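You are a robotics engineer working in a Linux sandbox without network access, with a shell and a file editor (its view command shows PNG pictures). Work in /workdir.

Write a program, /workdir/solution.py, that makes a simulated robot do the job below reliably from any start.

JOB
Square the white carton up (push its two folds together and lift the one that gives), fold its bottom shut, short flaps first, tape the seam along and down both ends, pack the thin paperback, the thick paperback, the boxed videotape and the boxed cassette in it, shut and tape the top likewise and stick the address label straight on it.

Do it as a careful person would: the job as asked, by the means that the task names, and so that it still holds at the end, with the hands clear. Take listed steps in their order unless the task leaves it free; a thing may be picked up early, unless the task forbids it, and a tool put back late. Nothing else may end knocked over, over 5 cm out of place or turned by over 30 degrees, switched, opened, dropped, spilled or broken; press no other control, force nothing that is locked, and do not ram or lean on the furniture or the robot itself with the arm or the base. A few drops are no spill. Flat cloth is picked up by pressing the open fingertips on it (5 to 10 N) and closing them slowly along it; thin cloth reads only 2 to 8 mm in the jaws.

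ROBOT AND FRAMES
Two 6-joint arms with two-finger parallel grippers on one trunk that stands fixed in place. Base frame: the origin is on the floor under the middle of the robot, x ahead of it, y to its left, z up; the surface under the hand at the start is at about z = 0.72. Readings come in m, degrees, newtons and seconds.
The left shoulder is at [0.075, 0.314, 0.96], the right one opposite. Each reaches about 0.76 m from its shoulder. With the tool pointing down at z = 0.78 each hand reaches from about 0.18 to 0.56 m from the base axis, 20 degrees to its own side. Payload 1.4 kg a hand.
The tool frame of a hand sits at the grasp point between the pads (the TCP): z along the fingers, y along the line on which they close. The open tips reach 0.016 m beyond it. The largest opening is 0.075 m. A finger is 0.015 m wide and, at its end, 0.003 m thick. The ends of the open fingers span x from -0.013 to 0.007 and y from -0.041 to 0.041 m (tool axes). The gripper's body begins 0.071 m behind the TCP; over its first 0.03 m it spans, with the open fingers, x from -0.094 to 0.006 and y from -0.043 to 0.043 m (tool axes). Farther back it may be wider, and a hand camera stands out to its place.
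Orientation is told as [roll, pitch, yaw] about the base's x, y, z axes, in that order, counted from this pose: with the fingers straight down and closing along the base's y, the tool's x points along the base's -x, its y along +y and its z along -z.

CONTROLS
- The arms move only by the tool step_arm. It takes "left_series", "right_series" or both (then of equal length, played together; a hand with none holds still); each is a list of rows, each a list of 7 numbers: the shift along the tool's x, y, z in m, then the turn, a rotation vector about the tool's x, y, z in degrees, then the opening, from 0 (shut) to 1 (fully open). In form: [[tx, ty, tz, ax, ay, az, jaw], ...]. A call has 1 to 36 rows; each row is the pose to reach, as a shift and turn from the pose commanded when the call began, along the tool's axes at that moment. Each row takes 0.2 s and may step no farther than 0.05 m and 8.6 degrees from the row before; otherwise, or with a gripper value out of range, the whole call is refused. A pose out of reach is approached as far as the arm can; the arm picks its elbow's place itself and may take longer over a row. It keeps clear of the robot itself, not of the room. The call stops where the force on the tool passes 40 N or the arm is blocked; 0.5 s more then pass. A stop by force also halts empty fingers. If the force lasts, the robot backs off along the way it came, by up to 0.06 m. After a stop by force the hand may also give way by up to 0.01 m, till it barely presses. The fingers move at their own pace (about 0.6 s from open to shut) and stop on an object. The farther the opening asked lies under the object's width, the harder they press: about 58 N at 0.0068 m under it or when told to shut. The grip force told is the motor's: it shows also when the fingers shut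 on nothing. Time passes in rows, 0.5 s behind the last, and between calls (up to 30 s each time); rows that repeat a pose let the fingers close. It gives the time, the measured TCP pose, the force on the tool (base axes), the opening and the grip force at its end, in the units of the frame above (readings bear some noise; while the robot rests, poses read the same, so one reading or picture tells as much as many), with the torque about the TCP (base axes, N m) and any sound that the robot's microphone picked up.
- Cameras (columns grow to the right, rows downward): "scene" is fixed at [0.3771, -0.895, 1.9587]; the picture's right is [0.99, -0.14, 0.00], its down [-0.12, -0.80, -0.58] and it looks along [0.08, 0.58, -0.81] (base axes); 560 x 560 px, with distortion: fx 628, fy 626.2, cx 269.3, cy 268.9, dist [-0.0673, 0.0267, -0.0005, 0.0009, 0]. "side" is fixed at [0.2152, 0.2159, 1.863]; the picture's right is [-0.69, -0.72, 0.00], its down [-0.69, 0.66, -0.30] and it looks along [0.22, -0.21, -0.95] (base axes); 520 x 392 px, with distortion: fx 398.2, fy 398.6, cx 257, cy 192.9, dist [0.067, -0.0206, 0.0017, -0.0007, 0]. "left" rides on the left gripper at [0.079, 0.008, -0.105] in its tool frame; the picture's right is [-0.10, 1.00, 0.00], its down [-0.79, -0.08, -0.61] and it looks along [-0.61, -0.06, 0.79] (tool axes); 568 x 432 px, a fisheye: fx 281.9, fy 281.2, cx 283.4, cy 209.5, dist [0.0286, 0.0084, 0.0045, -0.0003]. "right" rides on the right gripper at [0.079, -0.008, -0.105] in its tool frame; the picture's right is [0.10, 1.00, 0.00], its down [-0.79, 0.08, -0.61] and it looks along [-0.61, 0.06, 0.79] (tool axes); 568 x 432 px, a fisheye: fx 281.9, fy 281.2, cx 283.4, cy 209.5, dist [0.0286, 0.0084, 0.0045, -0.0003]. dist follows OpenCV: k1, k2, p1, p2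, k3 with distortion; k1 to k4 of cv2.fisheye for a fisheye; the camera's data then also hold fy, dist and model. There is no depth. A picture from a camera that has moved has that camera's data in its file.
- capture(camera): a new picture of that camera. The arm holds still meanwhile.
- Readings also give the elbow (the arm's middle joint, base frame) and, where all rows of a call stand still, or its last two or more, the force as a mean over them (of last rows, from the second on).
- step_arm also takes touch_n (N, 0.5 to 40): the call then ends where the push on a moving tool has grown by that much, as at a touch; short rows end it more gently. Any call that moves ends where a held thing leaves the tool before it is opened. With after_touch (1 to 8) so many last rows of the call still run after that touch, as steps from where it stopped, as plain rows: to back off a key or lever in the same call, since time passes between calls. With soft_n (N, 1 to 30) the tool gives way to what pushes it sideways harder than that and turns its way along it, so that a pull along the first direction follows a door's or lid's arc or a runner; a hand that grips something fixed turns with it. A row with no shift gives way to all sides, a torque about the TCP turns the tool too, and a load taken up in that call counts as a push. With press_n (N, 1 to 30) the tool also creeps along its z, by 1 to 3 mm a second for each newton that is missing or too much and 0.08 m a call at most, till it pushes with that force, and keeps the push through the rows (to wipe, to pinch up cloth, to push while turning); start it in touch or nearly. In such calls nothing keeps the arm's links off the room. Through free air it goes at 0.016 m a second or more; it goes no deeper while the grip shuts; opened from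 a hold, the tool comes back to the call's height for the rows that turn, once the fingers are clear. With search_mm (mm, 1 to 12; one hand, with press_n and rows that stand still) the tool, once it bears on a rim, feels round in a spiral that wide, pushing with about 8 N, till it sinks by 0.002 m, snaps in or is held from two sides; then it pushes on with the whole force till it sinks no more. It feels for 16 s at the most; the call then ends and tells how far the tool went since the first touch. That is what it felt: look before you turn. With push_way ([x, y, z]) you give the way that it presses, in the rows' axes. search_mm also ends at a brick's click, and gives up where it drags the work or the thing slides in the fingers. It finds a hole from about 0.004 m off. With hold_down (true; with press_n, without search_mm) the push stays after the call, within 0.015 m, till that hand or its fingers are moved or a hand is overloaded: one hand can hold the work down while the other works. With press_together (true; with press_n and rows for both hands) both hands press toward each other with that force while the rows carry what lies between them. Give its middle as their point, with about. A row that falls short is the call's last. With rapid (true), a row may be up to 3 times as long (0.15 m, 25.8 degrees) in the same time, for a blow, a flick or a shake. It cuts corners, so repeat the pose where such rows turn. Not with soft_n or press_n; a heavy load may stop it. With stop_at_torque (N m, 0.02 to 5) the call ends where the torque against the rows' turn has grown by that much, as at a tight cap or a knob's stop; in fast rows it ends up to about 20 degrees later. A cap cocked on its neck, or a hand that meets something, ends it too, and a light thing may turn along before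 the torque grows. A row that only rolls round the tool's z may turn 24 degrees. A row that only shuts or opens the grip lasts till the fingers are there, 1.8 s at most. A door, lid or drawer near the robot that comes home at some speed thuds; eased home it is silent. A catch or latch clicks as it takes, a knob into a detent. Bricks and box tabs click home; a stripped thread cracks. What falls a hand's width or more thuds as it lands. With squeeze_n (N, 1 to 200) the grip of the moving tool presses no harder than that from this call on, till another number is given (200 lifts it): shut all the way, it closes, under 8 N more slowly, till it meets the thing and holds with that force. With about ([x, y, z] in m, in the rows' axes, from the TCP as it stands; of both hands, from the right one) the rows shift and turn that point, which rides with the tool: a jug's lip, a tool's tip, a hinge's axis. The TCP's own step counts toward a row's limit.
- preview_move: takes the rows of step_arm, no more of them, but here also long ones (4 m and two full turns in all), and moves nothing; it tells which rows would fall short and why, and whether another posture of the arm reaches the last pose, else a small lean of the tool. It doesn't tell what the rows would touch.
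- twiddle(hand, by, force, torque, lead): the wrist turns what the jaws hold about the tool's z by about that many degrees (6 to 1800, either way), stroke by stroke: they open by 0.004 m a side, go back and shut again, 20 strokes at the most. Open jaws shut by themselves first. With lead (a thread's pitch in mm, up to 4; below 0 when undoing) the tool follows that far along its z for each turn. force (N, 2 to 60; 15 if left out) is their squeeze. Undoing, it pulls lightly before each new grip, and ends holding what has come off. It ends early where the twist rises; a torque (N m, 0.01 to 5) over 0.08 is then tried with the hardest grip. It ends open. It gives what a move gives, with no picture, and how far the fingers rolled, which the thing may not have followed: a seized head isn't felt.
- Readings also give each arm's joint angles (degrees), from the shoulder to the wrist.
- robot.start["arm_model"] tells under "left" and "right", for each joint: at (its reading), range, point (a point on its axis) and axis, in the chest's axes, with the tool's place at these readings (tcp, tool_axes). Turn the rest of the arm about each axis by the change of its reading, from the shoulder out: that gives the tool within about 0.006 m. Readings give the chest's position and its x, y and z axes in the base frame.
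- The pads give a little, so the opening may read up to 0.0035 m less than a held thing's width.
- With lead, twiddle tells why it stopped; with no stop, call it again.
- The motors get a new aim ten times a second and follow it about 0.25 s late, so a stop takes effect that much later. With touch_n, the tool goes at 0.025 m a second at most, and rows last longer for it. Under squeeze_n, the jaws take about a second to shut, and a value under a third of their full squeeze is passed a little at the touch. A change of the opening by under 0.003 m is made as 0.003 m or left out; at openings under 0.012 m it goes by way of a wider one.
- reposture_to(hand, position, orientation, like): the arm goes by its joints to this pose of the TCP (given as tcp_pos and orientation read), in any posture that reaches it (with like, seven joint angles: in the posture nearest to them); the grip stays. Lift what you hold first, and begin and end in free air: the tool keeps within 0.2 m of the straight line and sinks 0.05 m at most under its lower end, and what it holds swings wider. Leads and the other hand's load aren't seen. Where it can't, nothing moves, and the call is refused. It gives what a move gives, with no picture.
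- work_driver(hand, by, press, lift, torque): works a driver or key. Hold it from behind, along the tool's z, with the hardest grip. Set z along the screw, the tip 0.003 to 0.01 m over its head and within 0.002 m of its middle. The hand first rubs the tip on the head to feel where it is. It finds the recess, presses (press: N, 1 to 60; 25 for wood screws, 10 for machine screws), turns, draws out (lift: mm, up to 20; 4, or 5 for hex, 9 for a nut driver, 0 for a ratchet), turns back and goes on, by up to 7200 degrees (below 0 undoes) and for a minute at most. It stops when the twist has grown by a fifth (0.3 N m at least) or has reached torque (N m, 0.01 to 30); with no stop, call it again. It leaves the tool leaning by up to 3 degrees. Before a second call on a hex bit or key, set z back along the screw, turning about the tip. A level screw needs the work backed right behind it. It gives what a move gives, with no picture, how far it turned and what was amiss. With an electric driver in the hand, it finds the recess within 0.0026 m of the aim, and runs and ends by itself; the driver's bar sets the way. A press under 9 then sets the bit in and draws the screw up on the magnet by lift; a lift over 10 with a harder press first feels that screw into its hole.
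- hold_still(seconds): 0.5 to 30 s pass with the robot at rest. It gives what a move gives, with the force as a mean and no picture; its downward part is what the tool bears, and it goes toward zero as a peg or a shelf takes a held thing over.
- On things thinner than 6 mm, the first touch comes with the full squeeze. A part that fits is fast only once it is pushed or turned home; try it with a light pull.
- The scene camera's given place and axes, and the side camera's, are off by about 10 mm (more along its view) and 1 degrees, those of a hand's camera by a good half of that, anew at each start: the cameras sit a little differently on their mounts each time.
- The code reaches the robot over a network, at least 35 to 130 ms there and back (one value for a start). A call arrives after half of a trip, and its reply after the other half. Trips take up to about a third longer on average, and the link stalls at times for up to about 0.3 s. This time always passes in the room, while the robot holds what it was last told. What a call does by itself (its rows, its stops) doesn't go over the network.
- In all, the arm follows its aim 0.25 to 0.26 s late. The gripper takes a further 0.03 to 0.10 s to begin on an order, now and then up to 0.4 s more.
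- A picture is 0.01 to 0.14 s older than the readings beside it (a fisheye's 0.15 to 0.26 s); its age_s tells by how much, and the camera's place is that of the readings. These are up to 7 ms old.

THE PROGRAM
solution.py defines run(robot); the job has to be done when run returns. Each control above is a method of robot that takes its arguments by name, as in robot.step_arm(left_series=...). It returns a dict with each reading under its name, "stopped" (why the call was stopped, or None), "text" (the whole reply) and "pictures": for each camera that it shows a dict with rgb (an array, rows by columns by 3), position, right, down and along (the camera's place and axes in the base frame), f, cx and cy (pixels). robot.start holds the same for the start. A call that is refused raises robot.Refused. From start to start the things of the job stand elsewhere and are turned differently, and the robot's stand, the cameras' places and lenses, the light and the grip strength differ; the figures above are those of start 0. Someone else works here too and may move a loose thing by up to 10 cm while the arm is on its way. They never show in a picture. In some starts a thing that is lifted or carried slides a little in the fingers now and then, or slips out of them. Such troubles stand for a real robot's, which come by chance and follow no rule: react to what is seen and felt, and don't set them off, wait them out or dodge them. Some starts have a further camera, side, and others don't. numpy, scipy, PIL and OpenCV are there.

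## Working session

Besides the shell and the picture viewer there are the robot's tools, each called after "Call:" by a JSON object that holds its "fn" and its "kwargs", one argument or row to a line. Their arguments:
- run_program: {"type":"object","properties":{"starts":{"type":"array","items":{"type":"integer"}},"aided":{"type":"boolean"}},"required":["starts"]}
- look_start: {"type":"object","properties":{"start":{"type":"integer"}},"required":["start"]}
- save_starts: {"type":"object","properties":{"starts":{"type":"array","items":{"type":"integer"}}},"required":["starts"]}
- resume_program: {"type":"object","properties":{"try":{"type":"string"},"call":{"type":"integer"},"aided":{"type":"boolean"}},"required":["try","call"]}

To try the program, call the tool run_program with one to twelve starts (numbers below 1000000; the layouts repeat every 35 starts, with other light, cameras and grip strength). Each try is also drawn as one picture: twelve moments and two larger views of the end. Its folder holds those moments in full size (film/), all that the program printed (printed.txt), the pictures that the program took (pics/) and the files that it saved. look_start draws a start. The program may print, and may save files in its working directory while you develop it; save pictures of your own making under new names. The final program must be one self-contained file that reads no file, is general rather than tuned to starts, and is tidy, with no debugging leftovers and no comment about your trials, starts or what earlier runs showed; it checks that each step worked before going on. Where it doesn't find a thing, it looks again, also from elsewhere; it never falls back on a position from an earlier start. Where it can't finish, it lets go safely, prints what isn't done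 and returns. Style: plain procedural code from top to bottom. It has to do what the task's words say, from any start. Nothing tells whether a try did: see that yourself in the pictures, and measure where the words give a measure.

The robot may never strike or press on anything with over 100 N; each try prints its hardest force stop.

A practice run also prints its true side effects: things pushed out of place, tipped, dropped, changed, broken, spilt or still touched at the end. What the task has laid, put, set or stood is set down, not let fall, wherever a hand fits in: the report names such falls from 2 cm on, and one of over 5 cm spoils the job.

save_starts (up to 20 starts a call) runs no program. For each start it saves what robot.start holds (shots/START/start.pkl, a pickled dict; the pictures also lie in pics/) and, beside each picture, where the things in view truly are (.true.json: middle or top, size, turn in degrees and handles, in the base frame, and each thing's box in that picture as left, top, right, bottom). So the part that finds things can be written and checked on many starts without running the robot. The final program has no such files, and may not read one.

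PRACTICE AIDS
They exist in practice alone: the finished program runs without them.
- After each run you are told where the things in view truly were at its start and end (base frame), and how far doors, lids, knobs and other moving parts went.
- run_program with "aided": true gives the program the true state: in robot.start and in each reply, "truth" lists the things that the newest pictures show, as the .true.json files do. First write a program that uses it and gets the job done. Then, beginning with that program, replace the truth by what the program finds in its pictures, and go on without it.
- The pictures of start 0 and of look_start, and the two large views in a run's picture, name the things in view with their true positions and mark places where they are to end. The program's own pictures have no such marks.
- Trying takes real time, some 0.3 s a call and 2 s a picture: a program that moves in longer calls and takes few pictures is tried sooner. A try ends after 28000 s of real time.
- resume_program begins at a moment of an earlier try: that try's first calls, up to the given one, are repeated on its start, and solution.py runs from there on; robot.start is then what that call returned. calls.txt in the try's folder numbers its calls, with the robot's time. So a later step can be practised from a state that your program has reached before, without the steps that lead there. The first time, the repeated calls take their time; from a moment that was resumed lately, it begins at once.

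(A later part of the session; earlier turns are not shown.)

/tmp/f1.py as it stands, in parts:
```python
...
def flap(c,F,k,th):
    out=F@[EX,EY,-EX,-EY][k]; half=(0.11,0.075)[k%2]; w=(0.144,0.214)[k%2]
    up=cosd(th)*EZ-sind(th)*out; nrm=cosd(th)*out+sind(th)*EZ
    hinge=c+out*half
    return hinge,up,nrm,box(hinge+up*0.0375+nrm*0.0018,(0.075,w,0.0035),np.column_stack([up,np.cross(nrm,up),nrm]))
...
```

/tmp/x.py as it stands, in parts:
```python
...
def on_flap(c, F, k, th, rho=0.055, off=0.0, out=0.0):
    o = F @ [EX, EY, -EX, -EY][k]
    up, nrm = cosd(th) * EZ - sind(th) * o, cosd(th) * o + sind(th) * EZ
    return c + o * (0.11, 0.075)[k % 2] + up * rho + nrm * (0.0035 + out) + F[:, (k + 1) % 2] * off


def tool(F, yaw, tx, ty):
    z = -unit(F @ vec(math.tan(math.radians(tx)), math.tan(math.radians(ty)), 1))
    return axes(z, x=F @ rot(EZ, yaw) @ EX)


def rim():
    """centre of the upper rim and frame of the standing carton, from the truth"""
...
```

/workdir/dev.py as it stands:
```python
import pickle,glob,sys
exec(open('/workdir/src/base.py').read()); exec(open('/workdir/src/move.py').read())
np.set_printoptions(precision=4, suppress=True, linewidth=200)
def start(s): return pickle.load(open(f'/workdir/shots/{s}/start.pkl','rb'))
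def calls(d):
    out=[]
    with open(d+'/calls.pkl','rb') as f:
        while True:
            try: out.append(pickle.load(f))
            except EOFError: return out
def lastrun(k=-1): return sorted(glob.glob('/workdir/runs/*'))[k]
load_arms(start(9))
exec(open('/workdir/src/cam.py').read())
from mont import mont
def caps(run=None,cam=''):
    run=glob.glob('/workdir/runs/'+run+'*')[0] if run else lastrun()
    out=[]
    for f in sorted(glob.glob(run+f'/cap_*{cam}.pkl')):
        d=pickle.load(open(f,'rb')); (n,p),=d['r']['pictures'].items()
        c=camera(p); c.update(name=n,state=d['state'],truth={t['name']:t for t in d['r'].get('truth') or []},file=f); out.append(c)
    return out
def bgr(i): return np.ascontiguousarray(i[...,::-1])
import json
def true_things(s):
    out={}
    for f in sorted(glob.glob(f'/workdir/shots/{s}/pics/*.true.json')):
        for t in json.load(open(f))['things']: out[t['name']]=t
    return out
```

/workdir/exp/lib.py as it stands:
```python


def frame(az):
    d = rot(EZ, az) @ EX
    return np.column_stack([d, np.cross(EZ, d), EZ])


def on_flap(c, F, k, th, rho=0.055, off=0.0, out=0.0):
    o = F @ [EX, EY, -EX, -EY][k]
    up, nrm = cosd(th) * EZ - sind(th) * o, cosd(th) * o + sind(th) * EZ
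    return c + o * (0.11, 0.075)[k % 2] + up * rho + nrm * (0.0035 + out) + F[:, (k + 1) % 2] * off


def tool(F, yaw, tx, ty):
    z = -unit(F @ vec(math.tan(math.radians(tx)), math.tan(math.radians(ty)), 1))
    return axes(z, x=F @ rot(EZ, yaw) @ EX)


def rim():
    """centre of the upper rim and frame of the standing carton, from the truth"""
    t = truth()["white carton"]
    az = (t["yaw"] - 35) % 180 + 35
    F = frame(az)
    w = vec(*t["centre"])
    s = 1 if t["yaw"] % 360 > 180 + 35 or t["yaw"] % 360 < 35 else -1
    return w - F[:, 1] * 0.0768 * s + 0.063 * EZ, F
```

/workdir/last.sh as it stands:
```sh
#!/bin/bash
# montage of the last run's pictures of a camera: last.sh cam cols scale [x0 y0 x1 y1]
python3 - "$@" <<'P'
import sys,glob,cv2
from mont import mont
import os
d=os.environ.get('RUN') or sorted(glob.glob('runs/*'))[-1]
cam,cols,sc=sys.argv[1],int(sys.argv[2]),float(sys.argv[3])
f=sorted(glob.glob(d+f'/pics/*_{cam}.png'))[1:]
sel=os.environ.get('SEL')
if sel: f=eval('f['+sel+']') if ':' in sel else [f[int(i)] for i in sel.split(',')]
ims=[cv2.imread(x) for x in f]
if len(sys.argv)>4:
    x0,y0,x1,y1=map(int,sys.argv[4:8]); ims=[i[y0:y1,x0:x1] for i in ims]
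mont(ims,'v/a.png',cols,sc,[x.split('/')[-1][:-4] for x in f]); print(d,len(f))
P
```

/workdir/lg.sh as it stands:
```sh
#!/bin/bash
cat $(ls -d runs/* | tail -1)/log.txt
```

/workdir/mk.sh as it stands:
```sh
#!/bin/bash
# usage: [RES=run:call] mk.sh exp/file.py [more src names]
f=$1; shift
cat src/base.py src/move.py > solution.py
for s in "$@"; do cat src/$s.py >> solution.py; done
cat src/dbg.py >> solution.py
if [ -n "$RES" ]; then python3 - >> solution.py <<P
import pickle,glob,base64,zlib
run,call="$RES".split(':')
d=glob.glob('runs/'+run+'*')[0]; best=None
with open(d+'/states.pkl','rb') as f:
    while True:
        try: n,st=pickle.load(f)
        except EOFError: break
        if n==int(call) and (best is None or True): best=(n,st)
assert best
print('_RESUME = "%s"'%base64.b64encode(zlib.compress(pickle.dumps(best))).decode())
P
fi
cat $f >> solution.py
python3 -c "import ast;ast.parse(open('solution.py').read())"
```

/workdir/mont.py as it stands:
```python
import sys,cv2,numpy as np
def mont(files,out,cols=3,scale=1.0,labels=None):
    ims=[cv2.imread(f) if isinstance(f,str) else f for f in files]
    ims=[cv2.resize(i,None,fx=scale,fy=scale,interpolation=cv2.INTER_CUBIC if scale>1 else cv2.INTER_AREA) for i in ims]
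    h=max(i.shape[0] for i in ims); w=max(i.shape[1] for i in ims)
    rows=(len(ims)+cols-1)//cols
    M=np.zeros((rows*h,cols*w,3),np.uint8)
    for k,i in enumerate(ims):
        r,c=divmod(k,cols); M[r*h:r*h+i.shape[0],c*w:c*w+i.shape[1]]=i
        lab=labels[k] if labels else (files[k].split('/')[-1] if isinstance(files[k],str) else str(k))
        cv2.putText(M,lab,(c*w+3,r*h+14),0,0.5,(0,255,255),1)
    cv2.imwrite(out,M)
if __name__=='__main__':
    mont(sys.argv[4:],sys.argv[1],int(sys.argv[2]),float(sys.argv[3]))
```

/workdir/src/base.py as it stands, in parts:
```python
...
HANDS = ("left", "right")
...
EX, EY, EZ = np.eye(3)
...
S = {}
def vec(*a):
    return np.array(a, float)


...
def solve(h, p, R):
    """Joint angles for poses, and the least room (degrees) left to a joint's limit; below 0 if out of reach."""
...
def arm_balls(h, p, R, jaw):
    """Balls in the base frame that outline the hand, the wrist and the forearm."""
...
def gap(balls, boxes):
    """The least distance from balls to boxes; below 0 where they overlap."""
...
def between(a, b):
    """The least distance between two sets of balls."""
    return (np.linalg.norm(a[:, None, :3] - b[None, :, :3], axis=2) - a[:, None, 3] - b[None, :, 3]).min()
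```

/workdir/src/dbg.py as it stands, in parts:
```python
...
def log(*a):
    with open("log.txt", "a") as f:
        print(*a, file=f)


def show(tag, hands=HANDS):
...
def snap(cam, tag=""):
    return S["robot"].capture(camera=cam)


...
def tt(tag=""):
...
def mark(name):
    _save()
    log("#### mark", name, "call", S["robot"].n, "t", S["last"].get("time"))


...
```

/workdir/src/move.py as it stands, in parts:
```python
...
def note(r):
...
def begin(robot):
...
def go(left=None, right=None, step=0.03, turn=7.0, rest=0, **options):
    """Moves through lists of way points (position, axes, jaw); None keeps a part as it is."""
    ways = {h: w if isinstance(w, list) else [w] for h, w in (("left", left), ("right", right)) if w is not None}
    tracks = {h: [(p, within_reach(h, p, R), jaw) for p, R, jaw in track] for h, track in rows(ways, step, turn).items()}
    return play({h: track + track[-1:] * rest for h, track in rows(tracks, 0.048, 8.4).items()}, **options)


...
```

```bash
cd /workdir; cat >> exp/lib.py <<'E'


def end(p, R, jaw, side):
    """way point with the outer corner of one finger end at p"""
    return (np.asarray(p) - R @ vec(0.001, side * (jaw * 0.0375 + 0.0023), 0.016), R, jaw)


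def up(w, dz):
    return (w[0] + dz * EZ,) + tuple(w[1:])
E
cat > exp/e9.py <<'E'


def run(robot):
    robot = begin(robot)
    snap("side")
    c, F = rim(); d, m = F[:, 0], F[:, 1]
    RL, RR = tool(F, 90, 25, 0), tool(F, 90, 0, 15)
    s = 1 if RR[:, 1] @ d < 0 else -1
    L = lambda th, rho=0.05, out=0.0, off=0.0: end(on_flap(c, F, 0, th, rho, off, out), RL, 0, 0)
    Rt = lambda th, rho=0.06, out=0.0, off=0.03: end(on_flap(c, F, 2, th, rho, off, out), RR, 1, s)
    go(left=[up(L(0, out=0.02), 0.045), L(0, out=0.02)], right=[up(Rt(0, out=0.025), 0.035), Rt(0, out=0.025)])
    show("ready"); tt("ready")
    go(left=[L(th, rho) for th, rho in ((15, .05), (30, .05), (50, .05), (70, .045), (85, .04), (100, .035), (108, .035))],
       right=[Rt(th) for th in (10, 20, 35, 50, 65, 78, 85)], step=0.015)
    show("short"); snap("side"); tt("short")
    plug = lambda z, jaw=1: end(c + m * 0.033 + z * EZ, RR, jaw, 0)
    go(right=[plug(0.006), plug(-0.025)], step=0.012)
    show("plug"); snap("side"); tt("plug")
    L3 = lambda th, rho=0.055, out=0.0: end(on_flap(c, F, 3, th, rho, 0.06, out), RL, 0, 0)
    go(left=[up(L(90, 0.02), 0.03), up(L(90, 0.01), 0.095), up(L3(0, out=0.025), 0.04), L3(0, out=0.025)])
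    show("around"); snap("side"); tt("around")
    go(left=[L3(th) for th in (15, 30, 45, 60, 75, 90)], step=0.015)
    show("long1"); snap("side"); tt("long1")
    R2 = tool(F, 90, -10, 30)
    R1 = lambda th, rho=0.055, out=0.0: end(on_flap(c, F, 1, th, rho, -0.04, out), R2, 0, 0)
    go(right=[plug(0.0), plug(0.03, 0.5), plug(0.095, 0), up(R1(0, out=0.03), 0.04), R1(0, out=0.03)])
    show("around2"); snap("side"); tt("around2")
    go(right=[R1(th) for th in (15, 30, 45, 60, 75, 90, 93)], step=0.015)
    show("long2"); snap("side"); tt("long2")
    note(robot.hold_still(seconds=3))
    go(left=[L3(60), L3(30), L3(30, out=0.03)], right=[R1(60), R1(30), R1(30, out=0.03)])
    go(left=(vec(0.28, 0.25, 1.02), None), right=(vec(0.3, -0.25, 1.02), None))
    show("free"); snap("side"); snap("scene"); tt("free"); mark("creased")
E
cat exp/lib.py exp/e9.py > /tmp/x.py; RES=030:44 ./mk.sh /tmp/x.py
```

```text
(no output)
```

Call:
{"fn": "resume_program", "kwargs": {
  "try": "030_start9",
  "call": 44,
  "aided": true
}}

```text
start 9: the program ran to its end; ended at 84 s after 19 calls; force stops 2, the hardest at 51 N; side effects: none; picture: runs/033_start9/film.png
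truly, at the start (base frame, m): white carton middle [0.495, 0.045, 0.722], turned -90.0 degrees; thin paperback middle [0.639, 0.417, 0.782], turned -132.0 degrees; white carton inside top [0.437, 0.045, 0.798], turned -90.0 degrees; thick paperback middle [0.601, 0.375, 0.783], turned -132.0 degrees; boxed videotape middle [0.561, 0.331, 0.78], turned -132.0 degrees; boxed cassette middle [0.525, 0.292, 0.763], turned -132.0 degrees; address label middle [0.445, -0.448, 0.803], turned -90.0 degrees; white carton back bottom flap middle [0.393, -0.105, 0.731], turned to 0.0 degrees (shut 90.0, open 0.0); white carton front bottom flap middle [0.393, 0.045, 0.722], turned to 0.0 degrees (shut 90.0, open 0.0); white carton left bottom flap middle [0.397, 0.08, 0.728], turned to 0.0 degrees (shut 90.0, open 0.0); white carton back wall middle [0.494, -0.105, 0.731], turned to 178.0 degrees (shut 90.0, open 0.0); white carton left wall middle [0.495, 0.08, 0.728], turned to 2.0 degrees (shut 90.0, open 0.0); white carton back top flap middle [0.596, -0.105, 0.731], turned to 0.0 degrees (shut 90.0, open 0.0); white carton front top flap middle [0.596, 0.045, 0.722], turned to 0.0 degrees (shut 90.0, open 0.0); white carton left top flap middle [0.592, 0.08, 0.728], turned to 0.0 degrees (shut 90.0, open 0.0); blue tape gun middle [0.508, -0.306, 0.757], turned 2.0 degrees
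truly, at the end (base frame, m): white carton middle [0.413, -0.058, 0.859], turned -28.0 degrees; thin paperback middle [0.639, 0.417, 0.782], turned -132.0 degrees; white carton inside top [0.448, 0.01, 0.916], turned -28.0 degrees; thick paperback middle [0.601, 0.375, 0.783], turned -132.0 degrees; boxed videotape middle [0.561, 0.331, 0.78], turned -132.0 degrees; boxed cassette middle [0.525, 0.292, 0.763], turned -132.0 degrees; address label middle [0.445, -0.448, 0.803], turned -90.0 degrees; white carton left bottom flap middle [0.372, 0.051, 0.946], turned to 42.5 degrees (shut 90.0, open 0.0); white carton front bottom flap middle [0.413, -0.057, 0.96], turned to 1.3 degrees (shut 90.0, open 0.0); white carton left wall middle [0.349, 0.062, 0.859], turned to 90.2 degrees (shut 90.0, open 0.0); white carton back bottom flap middle [0.483, 0.078, 0.96], turned to 1.2 degrees (shut 90.0, open 0.0); white carton back wall middle [0.483, 0.079, 0.859], turned to 89.8 degrees (shut 90.0, open 0.0); white carton left top flap middle [0.348, 0.063, 0.761], turned to -1.3 degrees (shut 90.0, open 0.0); white carton right bottom flap middle [0.517, -0.026, 0.936], turned to 61.0 degrees (shut 90.0, open 0.0); white carton front top flap middle [0.411, -0.061, 0.758], turned to -5.8 degrees (shut 90.0, open 0.0); blue tape gun middle [0.508, -0.306, 0.757], turned 2.0 degrees
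truly, parts that move: white carton back bottom flap turns from 90 (shut) to 0 (open) degrees: 0 at the start, -7.5 to 2.9 on the way, 1.2 at the end; white carton front bottom flap turns from 90 (shut) to 0 (open) degrees: 0 at the start, -1.5 to 4.2 on the way, 1.3 at the end; white carton left bottom flap turns from 90 (shut) to 0 (open) degrees: 0 at the start, 0 to 77.8 on the way, 42.5 at the end; white carton back wall turns from 90 (shut) to 0 (open) degrees: 178 at the start, 89.4 to 178 on the way, 89.8 at the end; white carton left wall turns from 90 (shut) to 0 (open) degrees: 2 at the start, 2 to 90.6 on the way, 90.2 at the end; white carton back top flap turns from 90 (shut) to 0 (open) degrees: 0 at the start, -2.2 to 17.6 on the way, 17.4 at the end; white carton front top flap turns from 90 (shut) to 0 (open) degrees: 0 at the start, -13.8 to 3.9 on the way, -5.8 at the end; white carton left top flap turns from 90 (shut) to 0 (open) degrees: 0 at the start, -1.3 to 0 on the way, -1.3 at the end
```

```bash
cd /workdir; ./lg.sh | cut -c1-150; ./last.sh side 4 1.2 170 60 390 280
```

```text
[ready] t=62.2 
   l p=[0.3602 0.1119 0.9852] err=[-6.  2. -1.] rerr=[ 0.  2. -0.] F=[ 3.1 -0.7  0.9] w=0.0 q=[ 19.   5. 103.  53.  76.  58.]
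   r p=[ 0.4784 -0.1045  0.9959] err=[-1. -1. -2.] rerr=[-0.  1. -1.] F=[ 0.3 -1.   1.2] w=0.0746 q=[25. 44. 40. 81. 87. -9.]
   T ready t=62.2: C[0.386, -0.049, 0.859] yaw -54.0 tilt 90; bb=-3.6 bf=0.2 bl=-0 br=0 tl=0 tr=0 wb=93.4 wl=86.6 wr=86.6
[short] t=65.2 
   l p=[0.4042 0.0599 0.9445] err=[ 4. -3. 15.] rerr=[-2. -2. -0.] F=[-8.7  6.7 24.1] w=0.0 q=[ 24.  16. 101.  39.  77.  63.]
   r p=[ 0.4409 -0.0349  0.9445] err=[13. -3. -2.] rerr=[-2. -2.  1.] F=[8.5 1.6 3.7] w=0.0746 q=[36. 40. 58. 66. 92. -2.]
   T short t=65.2: C[0.39, -0.045, 0.859] yaw -54.0 tilt 90; bb=-4.9 bf=-1.5 bl=67.5 br=79.6 tf=-1.3 tl=0 tr=0 wb=93.1 wl=86.9 wr=86.9
[plug] t=66.7 
   l p=[0.4154 0.0639 0.9421] err=[15.  1. 13.] rerr=[-0. -4.  1.] F=[-6.8  7.5 21. ] w=0.0 q=[ 24.  16. 101.  37.  80.  63.]
   r p=[ 0.4352 -0.0306  0.9212] err=[16. -5.  8.] rerr=[-2. -3.  0.] F=[ 3.8 -3.8 15.9] w=0.0726 q=[37. 38. 67. 58. 94. -0.]
   T plug t=66.7: C[0.395, -0.043, 0.859] yaw -54.0 tilt 90; bb=-7.5 bf=-1.5 bl=75.8 br=97.9 tf=-3.7 tl=0 tr=0 wb=92.6 wl=87.4 wr=87.4
[around] t=69.7 
   l p=[0.4887 0.1136 0.9869] err=[-5.  2. -5.] rerr=[1. 2. 1.] F=[ 8.1 -1.7  1.4] w=0.0 q=[14. 34. 63. 65. 75. 53.]
   r p=[ 0.4298 -0.028   0.9161] err=[11. -3.  3.] rerr=[-1. -2.  0.] F=[ 0.  -2.3  7.1] w=0.0742 q=[37. 38. 67. 59. 92.  0.]
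   T around t=69.7: C[0.388, -0.039, 0.859] yaw -55.0 tilt 90; bb=-5.2 bf=-1.5 bl=77.8 br=104.9 tb=2.1 tf=-1.5 tr=0 wb=92.7 wl=87.3 wr=87.3
[long1] t=71.9 
   l p=[0.4382 0.0705 0.9418] err=[12.  8.  2.] rerr=[ 1. -2.  2.] F=[7.1 7.9 6. ] w=0.0 q=[22. 21. 92. 43. 80. 62.]
   r p=[ 0.4148 -0.0332  0.9133] err=[-4. -8.  1.] rerr=[-2.  2.  0.] F=[-2.5 -4.8  6.8] w=0.0742 q=[37. 38. 67. 62. 91.  1.]
   T long1 t=71.9: C[0.365, -0.072, 0.859] yaw -37.0 tilt 90; bb=0.7 bf=-1.3 bl=42.4 br=108.3 tb=-2.2 tf=3.9 wb=92.5 wl=87.5 wr=87.5
[around2] t=74.8 
   l p=[0.4335 0.0686 0.9395] err=[ 8.  6. -1.] rerr=[ 1. -1.  1.] F=[1.8 3.5 1.7] w=0.0 q=[23. 21. 93. 43. 80. 62.]
   r p=[ 0.3765 -0.1023  0.9976] err=[-3.  4.  6.] rerr=[ 1.  1. -1.] F=[-3.2 -4.9 16.6] w=0.0 q=[26.  6. 97. 49. 76. -3.]
   T around2 t=74.8: C[0.37, -0.08, 0.859] yaw -33.0 tilt 90; bb=0.2 bf=1.3 bl=42.3 br=61.1 tb=4.2 tl=-0 wb=92.6 wl=87.4 wr=87.4
   !! call 57 step_arm stopped in row 6 (right hand): the force on the tool passed its limit at 51 N (the readings are from after the stop); the comma
[long2] t=76.6 stopped in row 6 (right hand): the force on the tool passed its limit 
   l p=[0.4469 0.0897 0.935 ] err=[21. 27. -5.] rerr=[ 6. -4.  4.] F=[0.9 3.9 1.1] w=0.0 q=[22. 21. 93. 43. 85. 62.]
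   r p=[ 0.3992 -0.0829  0.999 ] err=[0. 0. 0.] rerr=[0. 0. 0.] F=[-4.8 -6.7 13.5] w=0.0003 q=[27. 18. 81. 58. 75. -2.]
   T long2 t=76.6: C[0.389, -0.068, 0.858] yaw -32.0 tilt 91; bb=2.9 bf=4.2 bl=42.6 br=61 tb=17.4 tl=-0 tr=0.1 wb=89.4 wl=90.6 wr=90.6
   !! call 60 step_arm stopped in row 4 (right hand): the force on the tool passed its limit at 41 N (the readings are from after the stop); the comma
[free] t=83.9 
   l p=[0.2831 0.2496 1.0224] err=[ 3. -0.  2.] rerr=[0. 1. 0.] F=[1.7 0.1 2.4] w=0.0 q=[ -1. -24. 116.  64.  81.  42.]
   r p=[ 0.3017 -0.2532  1.0184] err=[ 2. -3. -2.] rerr=[-2.  2. -2.] F=[2.9 0.5 1.7] w=0.0 q=[ -2. -13. 109.  68.  64. -29.]
   T free t=83.9: C[0.413, -0.058, 0.859] yaw -28.0 tilt 90; bb=1.2 bf=1.3 bl=42.5 br=61 tf=-5.8 tl=-1.3 wb=89.8 wl=90.2
#### mark creased call 63 t 83.9
runs/033_start9 8
```

View /workdir/v/a.png

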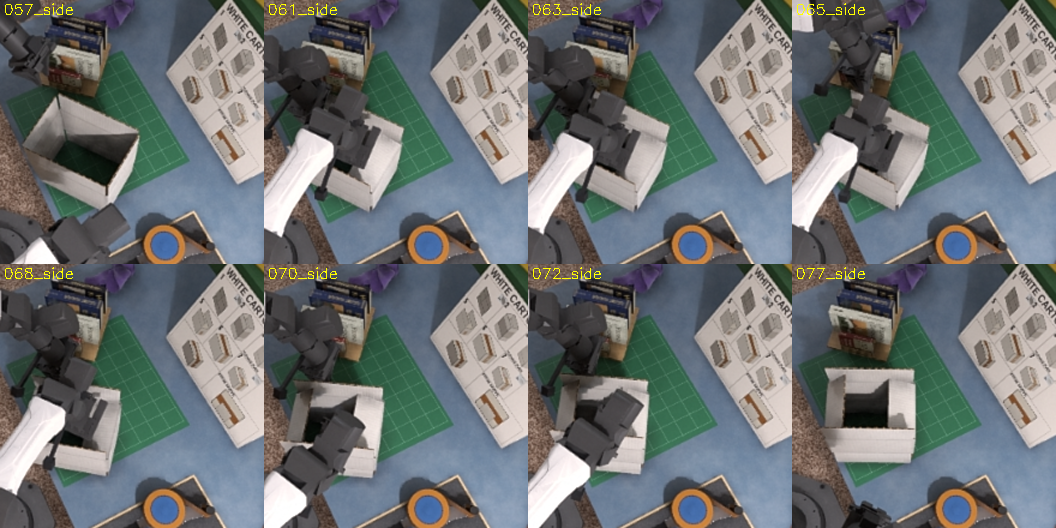

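```bash
cd /workdir; cat > /tmp/f3.py <<'E'
exec(open('/tmp/f1.py').read().split("if __name__")[0]); exec(open('/workdir/exp/lib.py').read())
F=frame(125); d,m=F[:,0],F[:,1]
for rimz in (0.922,0.853):
  c=vec(0.44,0,rimz)
  for ll,lr,nn in ((50,22,0.03),(58,22,0.03),(58,28,0.025)):
    RL,RR=tool(F,0,ll,0),tool(F,90,0,lr); s=1 if RR[:,1]@d<0 else -1
    far=[flap(c,F,3,0)[3]]; near=[flap(c,F,1,0)[3]]; sweepf=[flap(c,F,3,t)[3] for t in range(0,91,10)]
    hold=end(on_flap(c,F,0,95,0.035,-0.01),RL,0,0); BL=arm_balls('left',*hold)
    plug=end(c+m*nn-0.025*EZ,RR,1,0); BR=arm_balls('right',*plug)
    pre=end(c+m*nn+0.01*EZ,RR,1,0); BP=arm_balls('right',*pre)
    l3=end(on_flap(c,F,3,90,0.05,0.075),RL,0,0); B3=arm_balls('left',*l3)
    r0=end(on_flap(c,F,2,0,0.06,nn,0.025),RR,1,s); l0=end(on_flap(c,F,0,0,0.05,-0.01,0.02),RL,0,0)
    print(rimz,ll,lr,'L:long',round(gap(BL,far+near)*1e3),'R:sweep',round(gap(BR,sweepf)*1e3),'R:near',round(gap(BR,near)*1e3),'L-R',[round(between(a,b)*1e3) for a,b in((BL,BR),(BL,BP),(B3,BR))],
      'room',[round(float(solve(h,*w[:2])[1])) for h,w in(('left',l0),('left',hold),('left',l3),('right',r0),('right',plug))], 'low',round(BL[:,2].min()-0.72,3))
E
python3 /tmp/f3.py
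```

```text
0.922 50 22 L:long 27 R:sweep 10 R:near 1 L-R [17, 17, 16] room [50, 50, 53, 22, 42] low 0.198
0.922 58 22 L:long 30 R:sweep 10 R:near 1 L-R [25, 31, 24] room [41, 42, 44, 22, 42] low 0.197
0.922 58 28 L:long 30 R:sweep 11 R:near -3 L-R [26, 30, 25] room [41, 42, 44, 32, 52] low 0.197
0.853 50 22 L:long 27 R:sweep 10 R:near 1 L-R [17, 17, 16] room [37, 42, 44, 38, 56] low 0.129
0.853 58 22 L:long 30 R:sweep 10 R:near 1 L-R [25, 31, 24] room [29, 34, 36, 38, 56] low 0.128
0.853 58 28 L:long 30 R:sweep 11 R:near -3 L-R [26, 30, 25] room [29, 34, 36, 48, 66] low 0.128
```

```bash
cd /workdir; cat > exp/e9.py <<'E'


def run(robot):
    robot = begin(robot)
    snap("side")
    c, F = rim(); d, m = F[:, 0], F[:, 1]
    RL, RR = tool(F, 0, 55, 0), tool(F, 90, 0, 24)
    s = 1 if RR[:, 1] @ d < 0 else -1
    L = lambda th, rho=0.05, out=0.0, off=-0.005: end(on_flap(c, F, 0, th, rho, off, out), RL, 0, 0)
    Rt = lambda th, rho=0.06, out=0.0, off=0.03: end(on_flap(c, F, 2, th, rho, off, out), RR, 1, s)
    go(left=[up(L(0, out=0.03), 0.06), L(0, out=0.02)], right=[up(Rt(0, out=0.025), 0.035), Rt(0, out=0.025)])
    show("ready"); tt("ready")
    go(left=[L(th, rho) for th, rho in ((15, .05), (30, .05), (45, .05), (60, .05), (75, .045), (90, .04), (102, .038))],
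       right=[Rt(th) for th in (10, 20, 35, 50, 62, 72, 80)], step=0.015)
    show("short"); snap("side"); tt("short")
    plug = lambda z, jaw=1: end(c + m * 0.03 + z * EZ, RR, jaw, 0)
    go(right=[plug(0.01), plug(-0.025)], step=0.012)
    show("plug"); snap("side"); tt("plug")
    L3 = lambda th, rho=0.05, out=0.0: end(on_flap(c, F, 3, th, rho, 0.075, out), RL, 0, 0)
    go(left=[end(c + d * 0.11 + 0.03 * EZ, RL, 0, 0), end(c + d * 0.15 + 0.06 * EZ, RL, 0, 0), end(c + d * 0.15 - m * 0.1 + 0.06 * EZ, RL, 0, 0), L3(0, out=0.025)])
    show("around"); snap("side"); tt("around")
    go(left=[L3(th) for th in (15, 30, 45, 60, 75, 92)], step=0.015)
    show("long1"); snap("side"); tt("long1")
    R2 = tool(F, 90, -10, 45)
    R1 = lambda th, rho=0.055, out=0.0: end(on_flap(c, F, 1, th, rho, -0.03, out), R2, 0, 0)
    go(right=[plug(0.0), plug(0.03, 0.5), plug(0.095, 0), up(R1(0, out=0.03), 0.04), R1(0, out=0.03)])
    show("around2"); snap("side"); tt("around2")
    go(right=[R1(th) for th in (15, 30, 45, 60, 75, 90, 93)], step=0.015)
    show("long2"); snap("side"); tt("long2")
    note(robot.hold_still(seconds=3))
    go(left=[L3(60), L3(30), L3(30, out=0.03)], right=[R1(60), R1(30), R1(30, out=0.03)])
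    go(left=(vec(0.28, 0.25, 1.02), None), right=(vec(0.3, -0.25, 1.02), None))
    show("free"); snap("side"); snap("scene"); tt("free"); mark("creased")
E
cat exp/lib.py exp/e9.py > /tmp/x.py; RES=030:44 ./mk.sh /tmp/x.py
```

```text
(no output)
```

Call:
{"fn": "resume_program", "kwargs": {
  "try": "030_start9",
  "call": 44,
  "aided": true
}}

```text
start 9: the program ran to its end; ended at 83 s after 19 calls; force stops 0; side effects: post carton left is still touched; post carton right bottom is still touched; post carton front bottom is still touched; picture: runs/034_start9/film.png
truly, at the start (base frame, m): white carton middle [0.495, 0.045, 0.722], turned -90.0 degrees; thin paperback middle [0.639, 0.417, 0.782], turned -132.0 degrees; white carton inside top [0.437, 0.045, 0.798], turned -90.0 degrees; thick paperback middle [0.601, 0.375, 0.783], turned -132.0 degrees; boxed videotape middle [0.561, 0.331, 0.78], turned -132.0 degrees; boxed cassette middle [0.525, 0.292, 0.763], turned -132.0 degrees; address label middle [0.445, -0.448, 0.803], turned -90.0 degrees; white carton back bottom flap middle [0.393, -0.105, 0.731], turned to 0.0 degrees (shut 90.0, open 0.0); white carton front bottom flap middle [0.393, 0.045, 0.722], turned to 0.0 degrees (shut 90.0, open 0.0); white carton left bottom flap middle [0.397, 0.08, 0.728], turned to 0.0 degrees (shut 90.0, open 0.0); white carton back wall middle [0.494, -0.105, 0.731], turned to 178.0 degrees (shut 90.0, open 0.0); white carton left wall middle [0.495, 0.08, 0.728], turned to 2.0 degrees (shut 90.0, open 0.0); white carton back top flap middle [0.596, -0.105, 0.731], turned to 0.0 degrees (shut 90.0, open 0.0); white carton front top flap middle [0.596, 0.045, 0.722], turned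 to 0.0 degrees (shut 90.0, open 0.0); white carton left top flap middle [0.592, 0.08, 0.728], turned to 0.0 degrees (shut 90.0, open 0.0); blue tape gun middle [0.508, -0.306, 0.757], turned 2.0 degrees
truly, at the end (base frame, m): white carton middle [0.254, -0.28, 0.933], turned 13.0 degrees; thin paperback middle [0.639, 0.417, 0.782], turned -132.0 degrees; white carton inside top [0.222, -0.208, 0.986], turned 13.0 degrees; thick paperback middle [0.601, 0.375, 0.783], turned -132.0 degrees; boxed videotape middle [0.561, 0.331, 0.78], turned -132.0 degrees; boxed cassette middle [0.525, 0.292, 0.763], turned -132.0 degrees; address label middle [0.445, -0.448, 0.803], turned -90.0 degrees; white carton right bottom flap middle [0.336, -0.183, 1.059], turned to 1.2 degrees (shut 90.0, open 0.0); white carton front bottom flap middle [0.227, -0.281, 1.031], turned to 4.8 degrees (shut 90.0, open 0.0); white carton right wall middle [0.362, -0.179, 0.966], turned to 74.4 degrees (shut 90.0, open 0.0); white carton back bottom flap middle [0.232, -0.129, 1.038], turned to -3.1 degrees (shut 90.0, open 0.0); white carton back wall middle [0.259, -0.127, 0.94], turned to 105.6 degrees (shut 90.0, open 0.0); white carton right top flap middle [0.387, -0.176, 0.872], turned to -1.0 degrees (shut 90.0, open 0.0); white carton left bottom flap middle [0.125, -0.231, 1.001], turned to -1.3 degrees (shut 90.0, open 0.0); white carton front top flap middle [0.28, -0.276, 0.835], turned to 0.8 degrees (shut 90.0, open 0.0); white carton left wall middle [0.151, -0.228, 0.908], turned to 74.5 degrees (shut 90.0, open 0.0)
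truly, parts that move: white carton back bottom flap turns from 90 (shut) to 0 (open) degrees: 0 at the start, -10.6 to 1.9 on the way, -3.1 at the end; white carton front bottom flap turns from 90 (shut) to 0 (open) degrees: 0 at the start, -12.5 to 16.8 on the way, 4.8 at the end; white carton left bottom flap turns from 90 (shut) to 0 (open) degrees: 0 at the start, -1.4 to 8.9 on the way, -1.3 at the end; white carton back wall turns from 90 (shut) to 0 (open) degrees: 178 at the start, 93.4 to 178 on the way, 105.6 at the end; white carton left wall turns from 90 (shut) to 0 (open) degrees: 2 at the start, 2 to 86.6 on the way, 74.5 at the end; white carton back top flap turns from 90 (shut) to 0 (open) degrees: 0 at the start, -0.9 to 6.1 on the way, -0.7 at the end; white carton front top flap turns from 90 (shut) to 0 (open) degrees: 0 at the start, -12.3 to 0.9 on the way, 0.8 at the end; white carton left top flap turns from 90 (shut) to 0 (open) degrees: 0 at the start, 0 to 0 on the way, -0 at the end
```

```bash
cd /workdir; ./lg.sh | cut -c1-150; ./last.sh side 4 1.2 170 60 390 280
```

```text
[ready] t=61.2 
   l p=[0.3605 0.1183 0.9777] err=[-6.  1. -4.] rerr=[ 0.  1. -1.] F=[-0.7  0.9  1.7] w=0.0 q=[ 21. -14. 131.  15.  63. -21.]
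   r p=[ 0.4756 -0.1064  0.9899] err=[-2. -2. -7.] rerr=[-1.  2. -1.] F=[8.4 2.4 2.1] w=0.0746 q=[24. 33. 60. 66. 86. -9.]
   T ready t=61.2: C[0.386, -0.049, 0.859] yaw -54.0 tilt 90; bb=-3.6 bf=0.2 bl=-0 br=0 tl=0 tr=0 wb=93.4 wl=86.6 wr=86.6
[short] t=64.0 
   l p=[0.4103 0.058  0.9478] err=[  8. -10.  20.] rerr=[-4. -3. -1.] F=[-6.6  5.1 16. ] w=0.0 q=[ 27.   2. 129.  -7.  66. -15.]
   r p=[ 0.4313 -0.0419  0.9476] err=[ 5. -8. -3.] rerr=[-2.  0. -1.] F=[ 5.2 -1.7  2.9] w=0.0749 q=[36. 29. 76. 53. 92. -0.]
   T short t=64.0: C[0.351, 0.003, 0.859] yaw -36.0 tilt 90; bb=-10.3 bf=-5.1 bl=7.3 br=9.3 tf=-1.7 tl=-0 wb=149.9 wl=30.1 wr=30.1
[plug] t=65.7 
   l p=[0.4145 0.0592 0.9479] err=[12. -8. 20.] rerr=[-3. -4. -1.] F=[-2.3  2.7 11.3] w=0.0 q=[ 27.   2. 129.  -8.  67. -16.]
   r p=[ 0.4343 -0.027   0.9258] err=[15. -2. 14.] rerr=[-0. -3. -2.] F=[-1.9 -5.3 24.9] w=0.0749 q=[37. 28. 83. 42. 93.  2.]
   T plug t=65.7: C[0.359, 0.022, 0.858] yaw -35.0 tilt 89; bb=-10.6 bf=-12.5 bl=8.9 br=8.2 tb=6.1 tf=-12.3 wb=156.3 wl=23.7 wr=23.7
[around] t=68.5 
   l p=[0.4748 0.1266 0.9798] err=[-6. -1. -2.] rerr=[-0.  1. -1.] F=[-3.8  0.9 -1.2] w=0.0 q=[ 13.   9. 108.  17.  56. -27.]
   r p=[ 0.4405 -0.0118  0.9283] err=[21. 13. 16.] rerr=[ 3. -5. -1.] F=[-1.7 -0.7 19.6] w=0.0746 q=[37. 29. 83. 39. 91.  2.]
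   T around t=68.5: C[0.346, 0.006, 0.858] yaw -21.0 tilt 90; bb=-6.2 bf=0.6 bl=1.3 br=1.4 tb=1.1 tr=-1.1 wb=137.8 wl=42.2 wr=42.2
[long1] t=70.8 
   l p=[0.4236 0.0852 0.9385] err=[7. 4. 5.] rerr=[-0. -1.  1.] F=[0.9 4.4 5.2] w=0.0 q=[ 23.   3. 126.  -2.  66. -19.]
   r p=[ 0.4397 -0.0129  0.9282] err=[20. 12. 16.] rerr=[ 3. -5. -1.] F=[ 0.2 -1.9 21. ] w=0.0749 q=[37. 28. 83. 39. 91.  2.]
   T long1 t=70.8: C[0.344, 0.002, 0.858] yaw -20.0 tilt 90; bb=1.9 bf=1.4 bl=0.6 br=0.3 tb=-0.9 tr=-1.1 wb=142.5 wl=37.5 wr=37.5
[around2] t=73.6 
   l p=[0.4187 0.0819 0.9355] err=[2. 0. 2.] rerr=[-0. -0. -0.] F=[0.2 0.3 0.9] w=0.0 q=[ 23.   3. 127.  -2.  65. -19.]
   r p=[ 0.366  -0.1019  0.9831] err=[-5. -2. -6.] rerr=[-1.  3. -1.] F=[0.5 0.2 0.8] w=0.0323 q=[ 27.  -6. 118.  28.  78.   1.]
   T around2 t=73.6: C[0.285, -0.147, 0.894] yaw 19.0 tilt 100; bb=-3 bf=-3.2 bl=-1.4 br=-1.3 tb=-0.7 tr=-1 wb=112.9 wl=67.1 wr=67.1
[long2] t=76.1 
   l p=[0.4229 0.0931 0.93  ] err=[ 6. 12. -4.] rerr=[ 2. -0.  3.] F=[2.  6.5 1.2] w=0.0 q=[ 23.   3. 127.  -1.  68. -18.]
   r p=[ 0.4467 -0.0445  0.9454] err=[ 4.  3. 11.] rerr=[ 2.  0. -1.] F=[ 0.6 -5.9 19.3] w=0.0327 q=[ 28.  14. 107.  13.  77.   4.]
   T long2 t=76.1: C[0.353, -0.099, 0.861] yaw 26.0 tilt 87; bb=-3 bf=16.3 bl=-1.4 br=-13.6 tb=-0.7 tf=0.5 tr=-1 wb=97.8 wr=82.2
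[free] t=83.3 
   l p=[0.287  0.2536 1.0183] err=[ 7.  4. -2.] rerr=[ 0. -0.  2.] F=[-0.8 -1.1 -3.3] w=0.0 q=[-14. -33. 129.  54.  42. -53.]
   r p=[ 0.33   -0.2472  1.0336] err=[30.  3. 14.] rerr=[ 0. -7. -1.] F=[ 5.2  1.9 -0.5] w=0.0323 q=[ -5. -27. 123.  44.  56. -26.]
   T free t=83.3: C[0.254, -0.281, 0.933] yaw 13.0 tilt 91; bb=-3.1 bf=4.8 bl=-1.3 br=1.2 tf=0.8 tr=-1 wb=105.6 wl=74.5 wr=74.4
#### mark creased call 63 t 83.3
runs/034_start9 8
```

View /workdir/v/a.png

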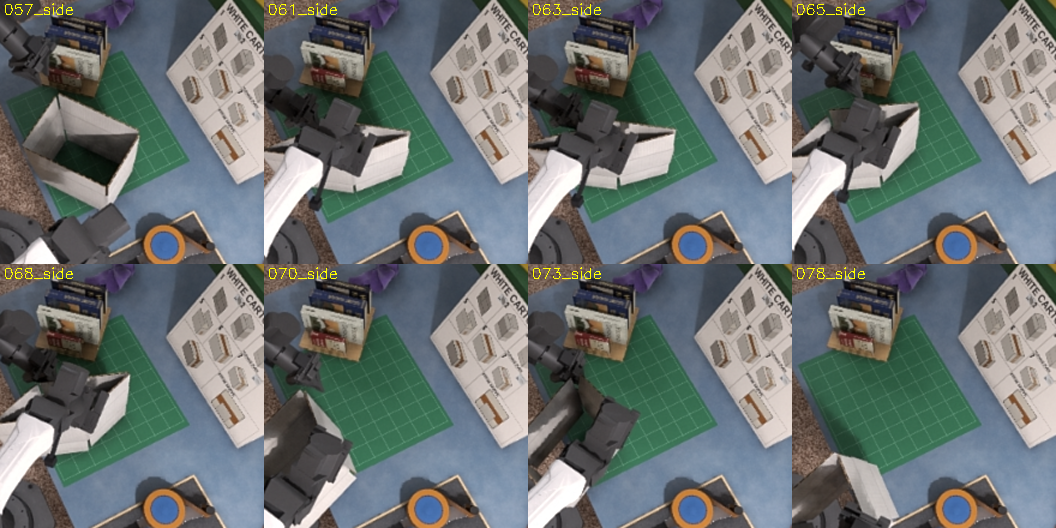

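```bash
cd /workdir; sed -i 's/out=0.0, off=-0.005:/out=0.0, off=0.035:/; s/rho=0.06, out=0.0, off=0.03:/rho=0.06, out=0.0, off=0.027:/; s/tool(F, 0, 55, 0)/tool(F, 0, 58, 0)/; s/plug = lambda z, jaw=1: end(c + m \* 0.03/plug = lambda z, jaw=1: end(c + m * 0.028/; s/end(c + d \* 0.11 + 0.03 \* EZ, RL, 0, 0), end(c + d \* 0.15 + 0.06 \* EZ/end(c + d * 0.11 + m * 0.03 + 0.03 * EZ, RL, 0, 0), end(c + d * 0.15 + m * 0.03 + 0.06 * EZ/; s/(102, .038)/(102, .035)/' exp/e9.py; cat exp/lib.py exp/e9.py > /tmp/x.py; RES=030:44 ./mk.sh /tmp/x.py
```

```text
(no output)
```

Call:
{"fn": "resume_program", "kwargs": {
  "try": "030_start9",
  "call": 44,
  "aided": true
}}

```text
start 9: the program ran to its end; ended at 84 s after 19 calls; force stops 0; side effects: post carton front bottom is still touched; picture: runs/035_start9/film.png
truly, at the start (base frame, m): white carton middle [0.495, 0.045, 0.722], turned -90.0 degrees; thin paperback middle [0.639, 0.417, 0.782], turned -132.0 degrees; white carton inside top [0.437, 0.045, 0.798], turned -90.0 degrees; thick paperback middle [0.601, 0.375, 0.783], turned -132.0 degrees; boxed videotape middle [0.561, 0.331, 0.78], turned -132.0 degrees; boxed cassette middle [0.525, 0.292, 0.763], turned -132.0 degrees; address label middle [0.445, -0.448, 0.803], turned -90.0 degrees; white carton back bottom flap middle [0.393, -0.105, 0.731], turned to 0.0 degrees (shut 90.0, open 0.0); white carton front bottom flap middle [0.393, 0.045, 0.722], turned to 0.0 degrees (shut 90.0, open 0.0); white carton left bottom flap middle [0.397, 0.08, 0.728], turned to 0.0 degrees (shut 90.0, open 0.0); white carton back wall middle [0.494, -0.105, 0.731], turned to 178.0 degrees (shut 90.0, open 0.0); white carton left wall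 middle [0.495, 0.08, 0.728], turned to 2.0 degrees (shut 90.0, open 0.0); white carton back top flap middle [0.596, -0.105, 0.731], turned to 0.0 degrees (shut 90.0, open 0.0); white carton front top flap middle [0.596, 0.045, 0.722], turned to 0.0 degrees (shut 90.0, open 0.0); white carton left top flap middle [0.592, 0.08, 0.728], turned to 0.0 degrees (shut 90.0, open 0.0); blue tape gun middle [0.508, -0.306, 0.757], turned 2.0 degrees
truly, at the end (base frame, m): white carton middle [0.368, -0.223, 0.904], turned -69.0 degrees; thin paperback middle [0.639, 0.417, 0.782], turned -132.0 degrees; white carton inside top [0.305, -0.152, 0.917], turned -69.0 degrees; thick paperback middle [0.601, 0.375, 0.783], turned -132.0 degrees; boxed videotape middle [0.561, 0.331, 0.78], turned -132.0 degrees; boxed cassette middle [0.525, 0.292, 0.763], turned -132.0 degrees; address label middle [0.445, -0.448, 0.803], turned -90.0 degrees; white carton right bottom flap middle [0.271, -0.17, 1.029], turned to 6.9 degrees (shut 90.0, open 0.0); white carton right wall middle [0.368, -0.163, 1.03], turned to 86.7 degrees (shut 90.0, open 0.0); white carton front bottom flap middle [0.274, -0.25, 0.905], turned to -31.0 degrees (shut 90.0, open 0.0); white carton right top flap middle [0.465, -0.155, 1.025], turned to 0.6 degrees (shut 90.0, open 0.0); white carton back bottom flap middle [0.256, -0.077, 0.939], turned to -5.1 degrees (shut 90.0, open 0.0); white carton back wall middle [0.357, -0.072, 0.934], turned to 93.3 degrees (shut 90.0, open 0.0); white carton front top flap middle [0.469, -0.219, 0.899], turned to -7.1 degrees (shut 90.0, open 0.0); white carton left bottom flap middle [0.259, -0.14, 0.813], turned to 0.7 degrees (shut 90.0, open 0.0); white carton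 left wall middle [0.356, -0.132, 0.809], turned to 86.7 degrees (shut 90.0, open 0.0)
truly, parts that move: white carton back bottom flap turns from 90 (shut) to 0 (open) degrees: 0 at the start, -18.1 to 0 on the way, -5.1 at the end; white carton front bottom flap turns from 90 (shut) to 0 (open) degrees: 0 at the start, -72.7 to 0.2 on the way, -31 at the end; white carton left bottom flap turns from 90 (shut) to 0 (open) degrees: 0 at the start, 0 to 6.5 on the way, 0.7 at the end; white carton back wall turns from 90 (shut) to 0 (open) degrees: 178 at the start, 93.3 to 178 on the way, 93.3 at the end; white carton left wall turns from 90 (shut) to 0 (open) degrees: 2 at the start, 2 to 86.7 on the way, 86.7 at the end; white carton back top flap turns from 90 (shut) to 0 (open) degrees: 0 at the start, -3.6 to 2.2 on the way, -1.2 at the end; white carton front top flap turns from 90 (shut) to 0 (open) degrees: 0 at the start, -22.2 to 0 on the way, -7.1 at the end; white carton left top flap turns from 90 (shut) to 0 (open) degrees: 0 at the start, 0 to 0 on the way, -0 at the end
```

```bash
cd /workdir; ./lg.sh | cut -c1-150; ./last.sh side 4 1.2 170 60 390 280
```

```text
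[ready] t=61.2 
   l p=[0.3283 0.0959 0.9768] err=[-5.  2. -5.] rerr=[ 1.  2. -1.] F=[-0.4  0.9  1.7] w=0.0 q=[ 28. -21. 138.  10.  68. -15.]
   r p=[ 0.4783 -0.1051  0.9892] err=[-1. -2. -8.] rerr=[-1.  2. -1.] F=[8.5 2.4 2.1] w=0.0746 q=[24. 34. 58. 67. 86. -9.]
   T ready t=61.2: C[0.386, -0.049, 0.859] yaw -54.0 tilt 90; bb=-3.6 bf=0.2 bl=-0 br=0 tl=0 tr=0 wb=93.4 wl=86.6 wr=86.6
[short] t=64.0 
   l p=[0.3737 0.0342 0.9491] err=[  6. -13.  22.] rerr=[-5. -2. -1.] F=[-4.8  3.1 14.2] w=0.0 q=[ 33.  -3. 137. -15.  70.  -9.]
   r p=[ 0.4402 -0.0422  0.9497] err=[ 12. -10.  -1.] rerr=[-3. -2. -1.] F=[ 6.8 -1.9  4.6] w=0.0749 q=[35. 30. 75. 52. 93. -1.]
   T short t=64.0: C[0.333, -0.042, 0.859] yaw -17.0 tilt 90; bb=-12.1 bf=-1.4 bl=2.3 br=14.2 tb=-3.6 tl=-0 wb=149.4 wl=30.6 wr=30.6
[plug] t=65.6 
   l p=[0.3752 0.0359 0.948 ] err=[  7. -11.  21.] rerr=[-5. -3. -1.] F=[-4.5  4.5 11.3] w=0.0 q=[ 33.  -3. 137. -15.  71. -10.]
   r p=[ 0.4341 -0.0259  0.9285] err=[13. -2. 16.] rerr=[-0. -3. -1.] F=[-2.  -4.9 31.2] w=0.0742 q=[37. 29. 82. 44. 93.  1.]
   T plug t=65.6: C[0.338, -0.025, 0.858] yaw -12.0 tilt 89; bb=-12.7 bf=-2.2 bl=3.7 br=7.7 tb=2.2 tl=-0 wb=155.7 wl=24.3 wr=24.3
[around] t=68.7 
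   l p=[0.4535 0.1156 0.9825] err=[-27. -13.   1.] rerr=[-5.  6. -4.] F=[-14.1   5.1   8. ] w=0.0 q=[ 12.   8. 111.  15.  48. -24.]
   r p=[ 0.45   -0.0125  0.9246] err=[29. 11. 13.] rerr=[ 4. -6. -6.] F=[ 5.8 -0.2  8.3] w=0.0749 q=[37. 30. 82. 38. 93.  6.]
   T around t=68.7: C[0.38, 0.035, 0.855] yaw -36.0 tilt 88; bb=-18.1 bf=-12.3 bl=1.4 br=7.2 tf=-20.7 tr=1 wb=143.4 wl=36.6 wr=36.6
[long1] t=70.9 
   l p=[0.429  0.0748 0.9552] err=[12. -7. 22.] rerr=[-3. -5. -1.] F=[-2.9  2.9 12.3] w=0.0 q=[ 23.   2. 130. -11.  63. -18.]
   r p=[ 0.4456 -0.0128  0.9241] err=[25. 11. 12.] rerr=[ 3. -5. -3.] F=[ 3.3 -0.5 12.2] w=0.0749 q=[37. 30. 82. 38. 92.  4.]
   T long1 t=70.9: C[0.375, 0.034, 0.855] yaw -33.0 tilt 87; bb=-8.8 bf=-11.6 bl=6.5 br=7.2 tb=-2.8 tf=-22.2 wb=154 wl=26 wr=26
[around2] t=73.9 
   l p=[0.408  0.0853 0.9247] err=[-9.  3. -8.] rerr=[1. 3. 0.] F=[-3.9  0.7 -0.3] w=0.0 q=[ 23.   3. 130.  -4.  64. -17.]
   r p=[ 0.3783 -0.0994  0.9902] err=[8. 0. 1.] rerr=[-0.  0. -3.] F=[4.1 0.6 3.6] w=0.003 q=[ 27.  -6. 118.  25.  79.   3.]
   T around2 t=73.9: C[0.418, -0.085, 0.869] yaw -72.0 tilt 78; bb=-13.3 bf=-66.8 bl=5.6 br=6.8 tb=-1.2 tf=-7.2 tr=0.6 wb=128.2 wl=51.8 wr=51.8
[long2] t=76.3 
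   l p=[0.4124 0.0859 0.9274] err=[-4.  4. -6.] rerr=[1. 2. 0.] F=[-3.1  0.7 -1. ] w=0.0 q=[ 23.   3. 130.  -5.  64. -17.]
   r p=[ 0.4514 -0.0479  0.939 ] err=[ 9. -0.  4.] rerr=[ 0. -1. -2.] F=[ 1.1 -1.6  7.1] w=0.0023 q=[ 29.  15. 108.  12.  79.   3.]
   T long2 t=76.3: C[0.521, -0.043, 0.832] yaw -97.0 tilt 82; bb=-3.8 bf=-55.3 bl=0.7 br=6.9 tb=-1.2 tf=-7.1 tr=0.6 wb=133.8 wl=46.2 wr=46.2
[free] t=83.5 
   l p=[0.2872 0.2545 1.0183] err=[ 7.  5. -2.] rerr=[ 1. -0.  2.] F=[-0.7 -1.1 -3.2] w=0.0 q=[-17. -34. 131.  53.  38. -54.]
   r p=[ 0.3043 -0.252   1.0153] err=[ 4. -2. -5.] rerr=[-1.  2. -3.] F=[ 0.2 -0.3 -4.5] w=0.0023 q=[ -5. -26. 123.  52.  59. -26.]
   T free t=83.5: C[0.368, -0.223, 0.904] yaw -69.0 tilt 82; bb=-5.1 bf=-31 bl=0.7 br=6.9 tf=-7.1 tr=0.6 wb=93.3 wl=86.7 wr=86.7
#### mark creased call 63 t 83.5
runs/035_start9 8
```

View /workdir/v/a.png

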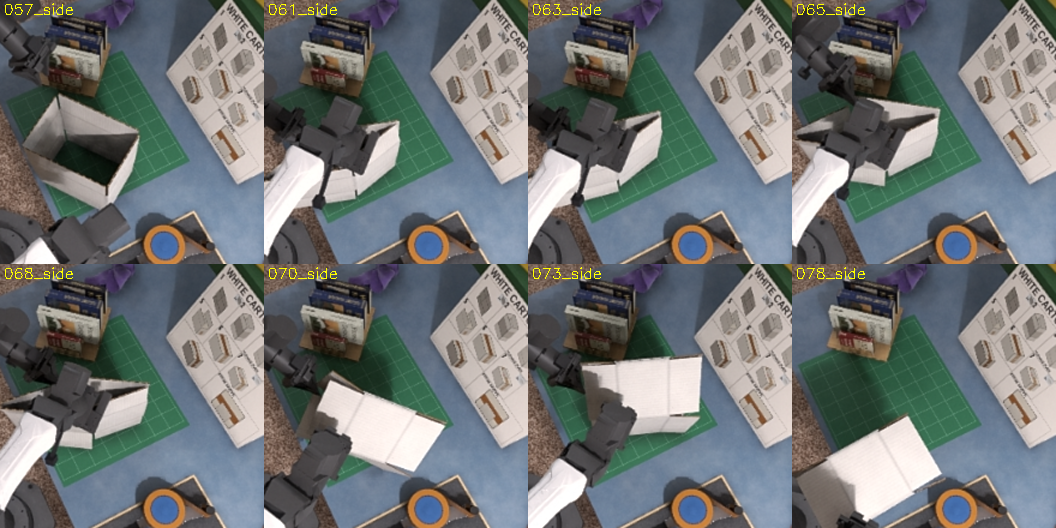

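```bash
cd /workdir; python3 - <<'E'
s=open('exp/e9.py').read()
a=s.index('    go(left=[L(th, rho) for')
s=s[:a]+'''    for a, b in ((0, 0), (5, 4), (10, 7), (15, 10), (22, 15), (30, 20), (38, 28), (45, 35)):
        go(left=L(a), right=Rt(b)); snap("scene"); snap("left"); tt(a)
        log("    ", [np.round(F.T @ (S[h]["p"] + S[h]["R"] @ vec(0, 0, 0.016) - c) * 1000) for h in HANDS])
'''
open('exp/e10.py','w').write(s)
E
cat exp/lib.py exp/e10.py > /tmp/x.py; RES=030:44 ./mk.sh /tmp/x.py
```

```text
(no output)
```

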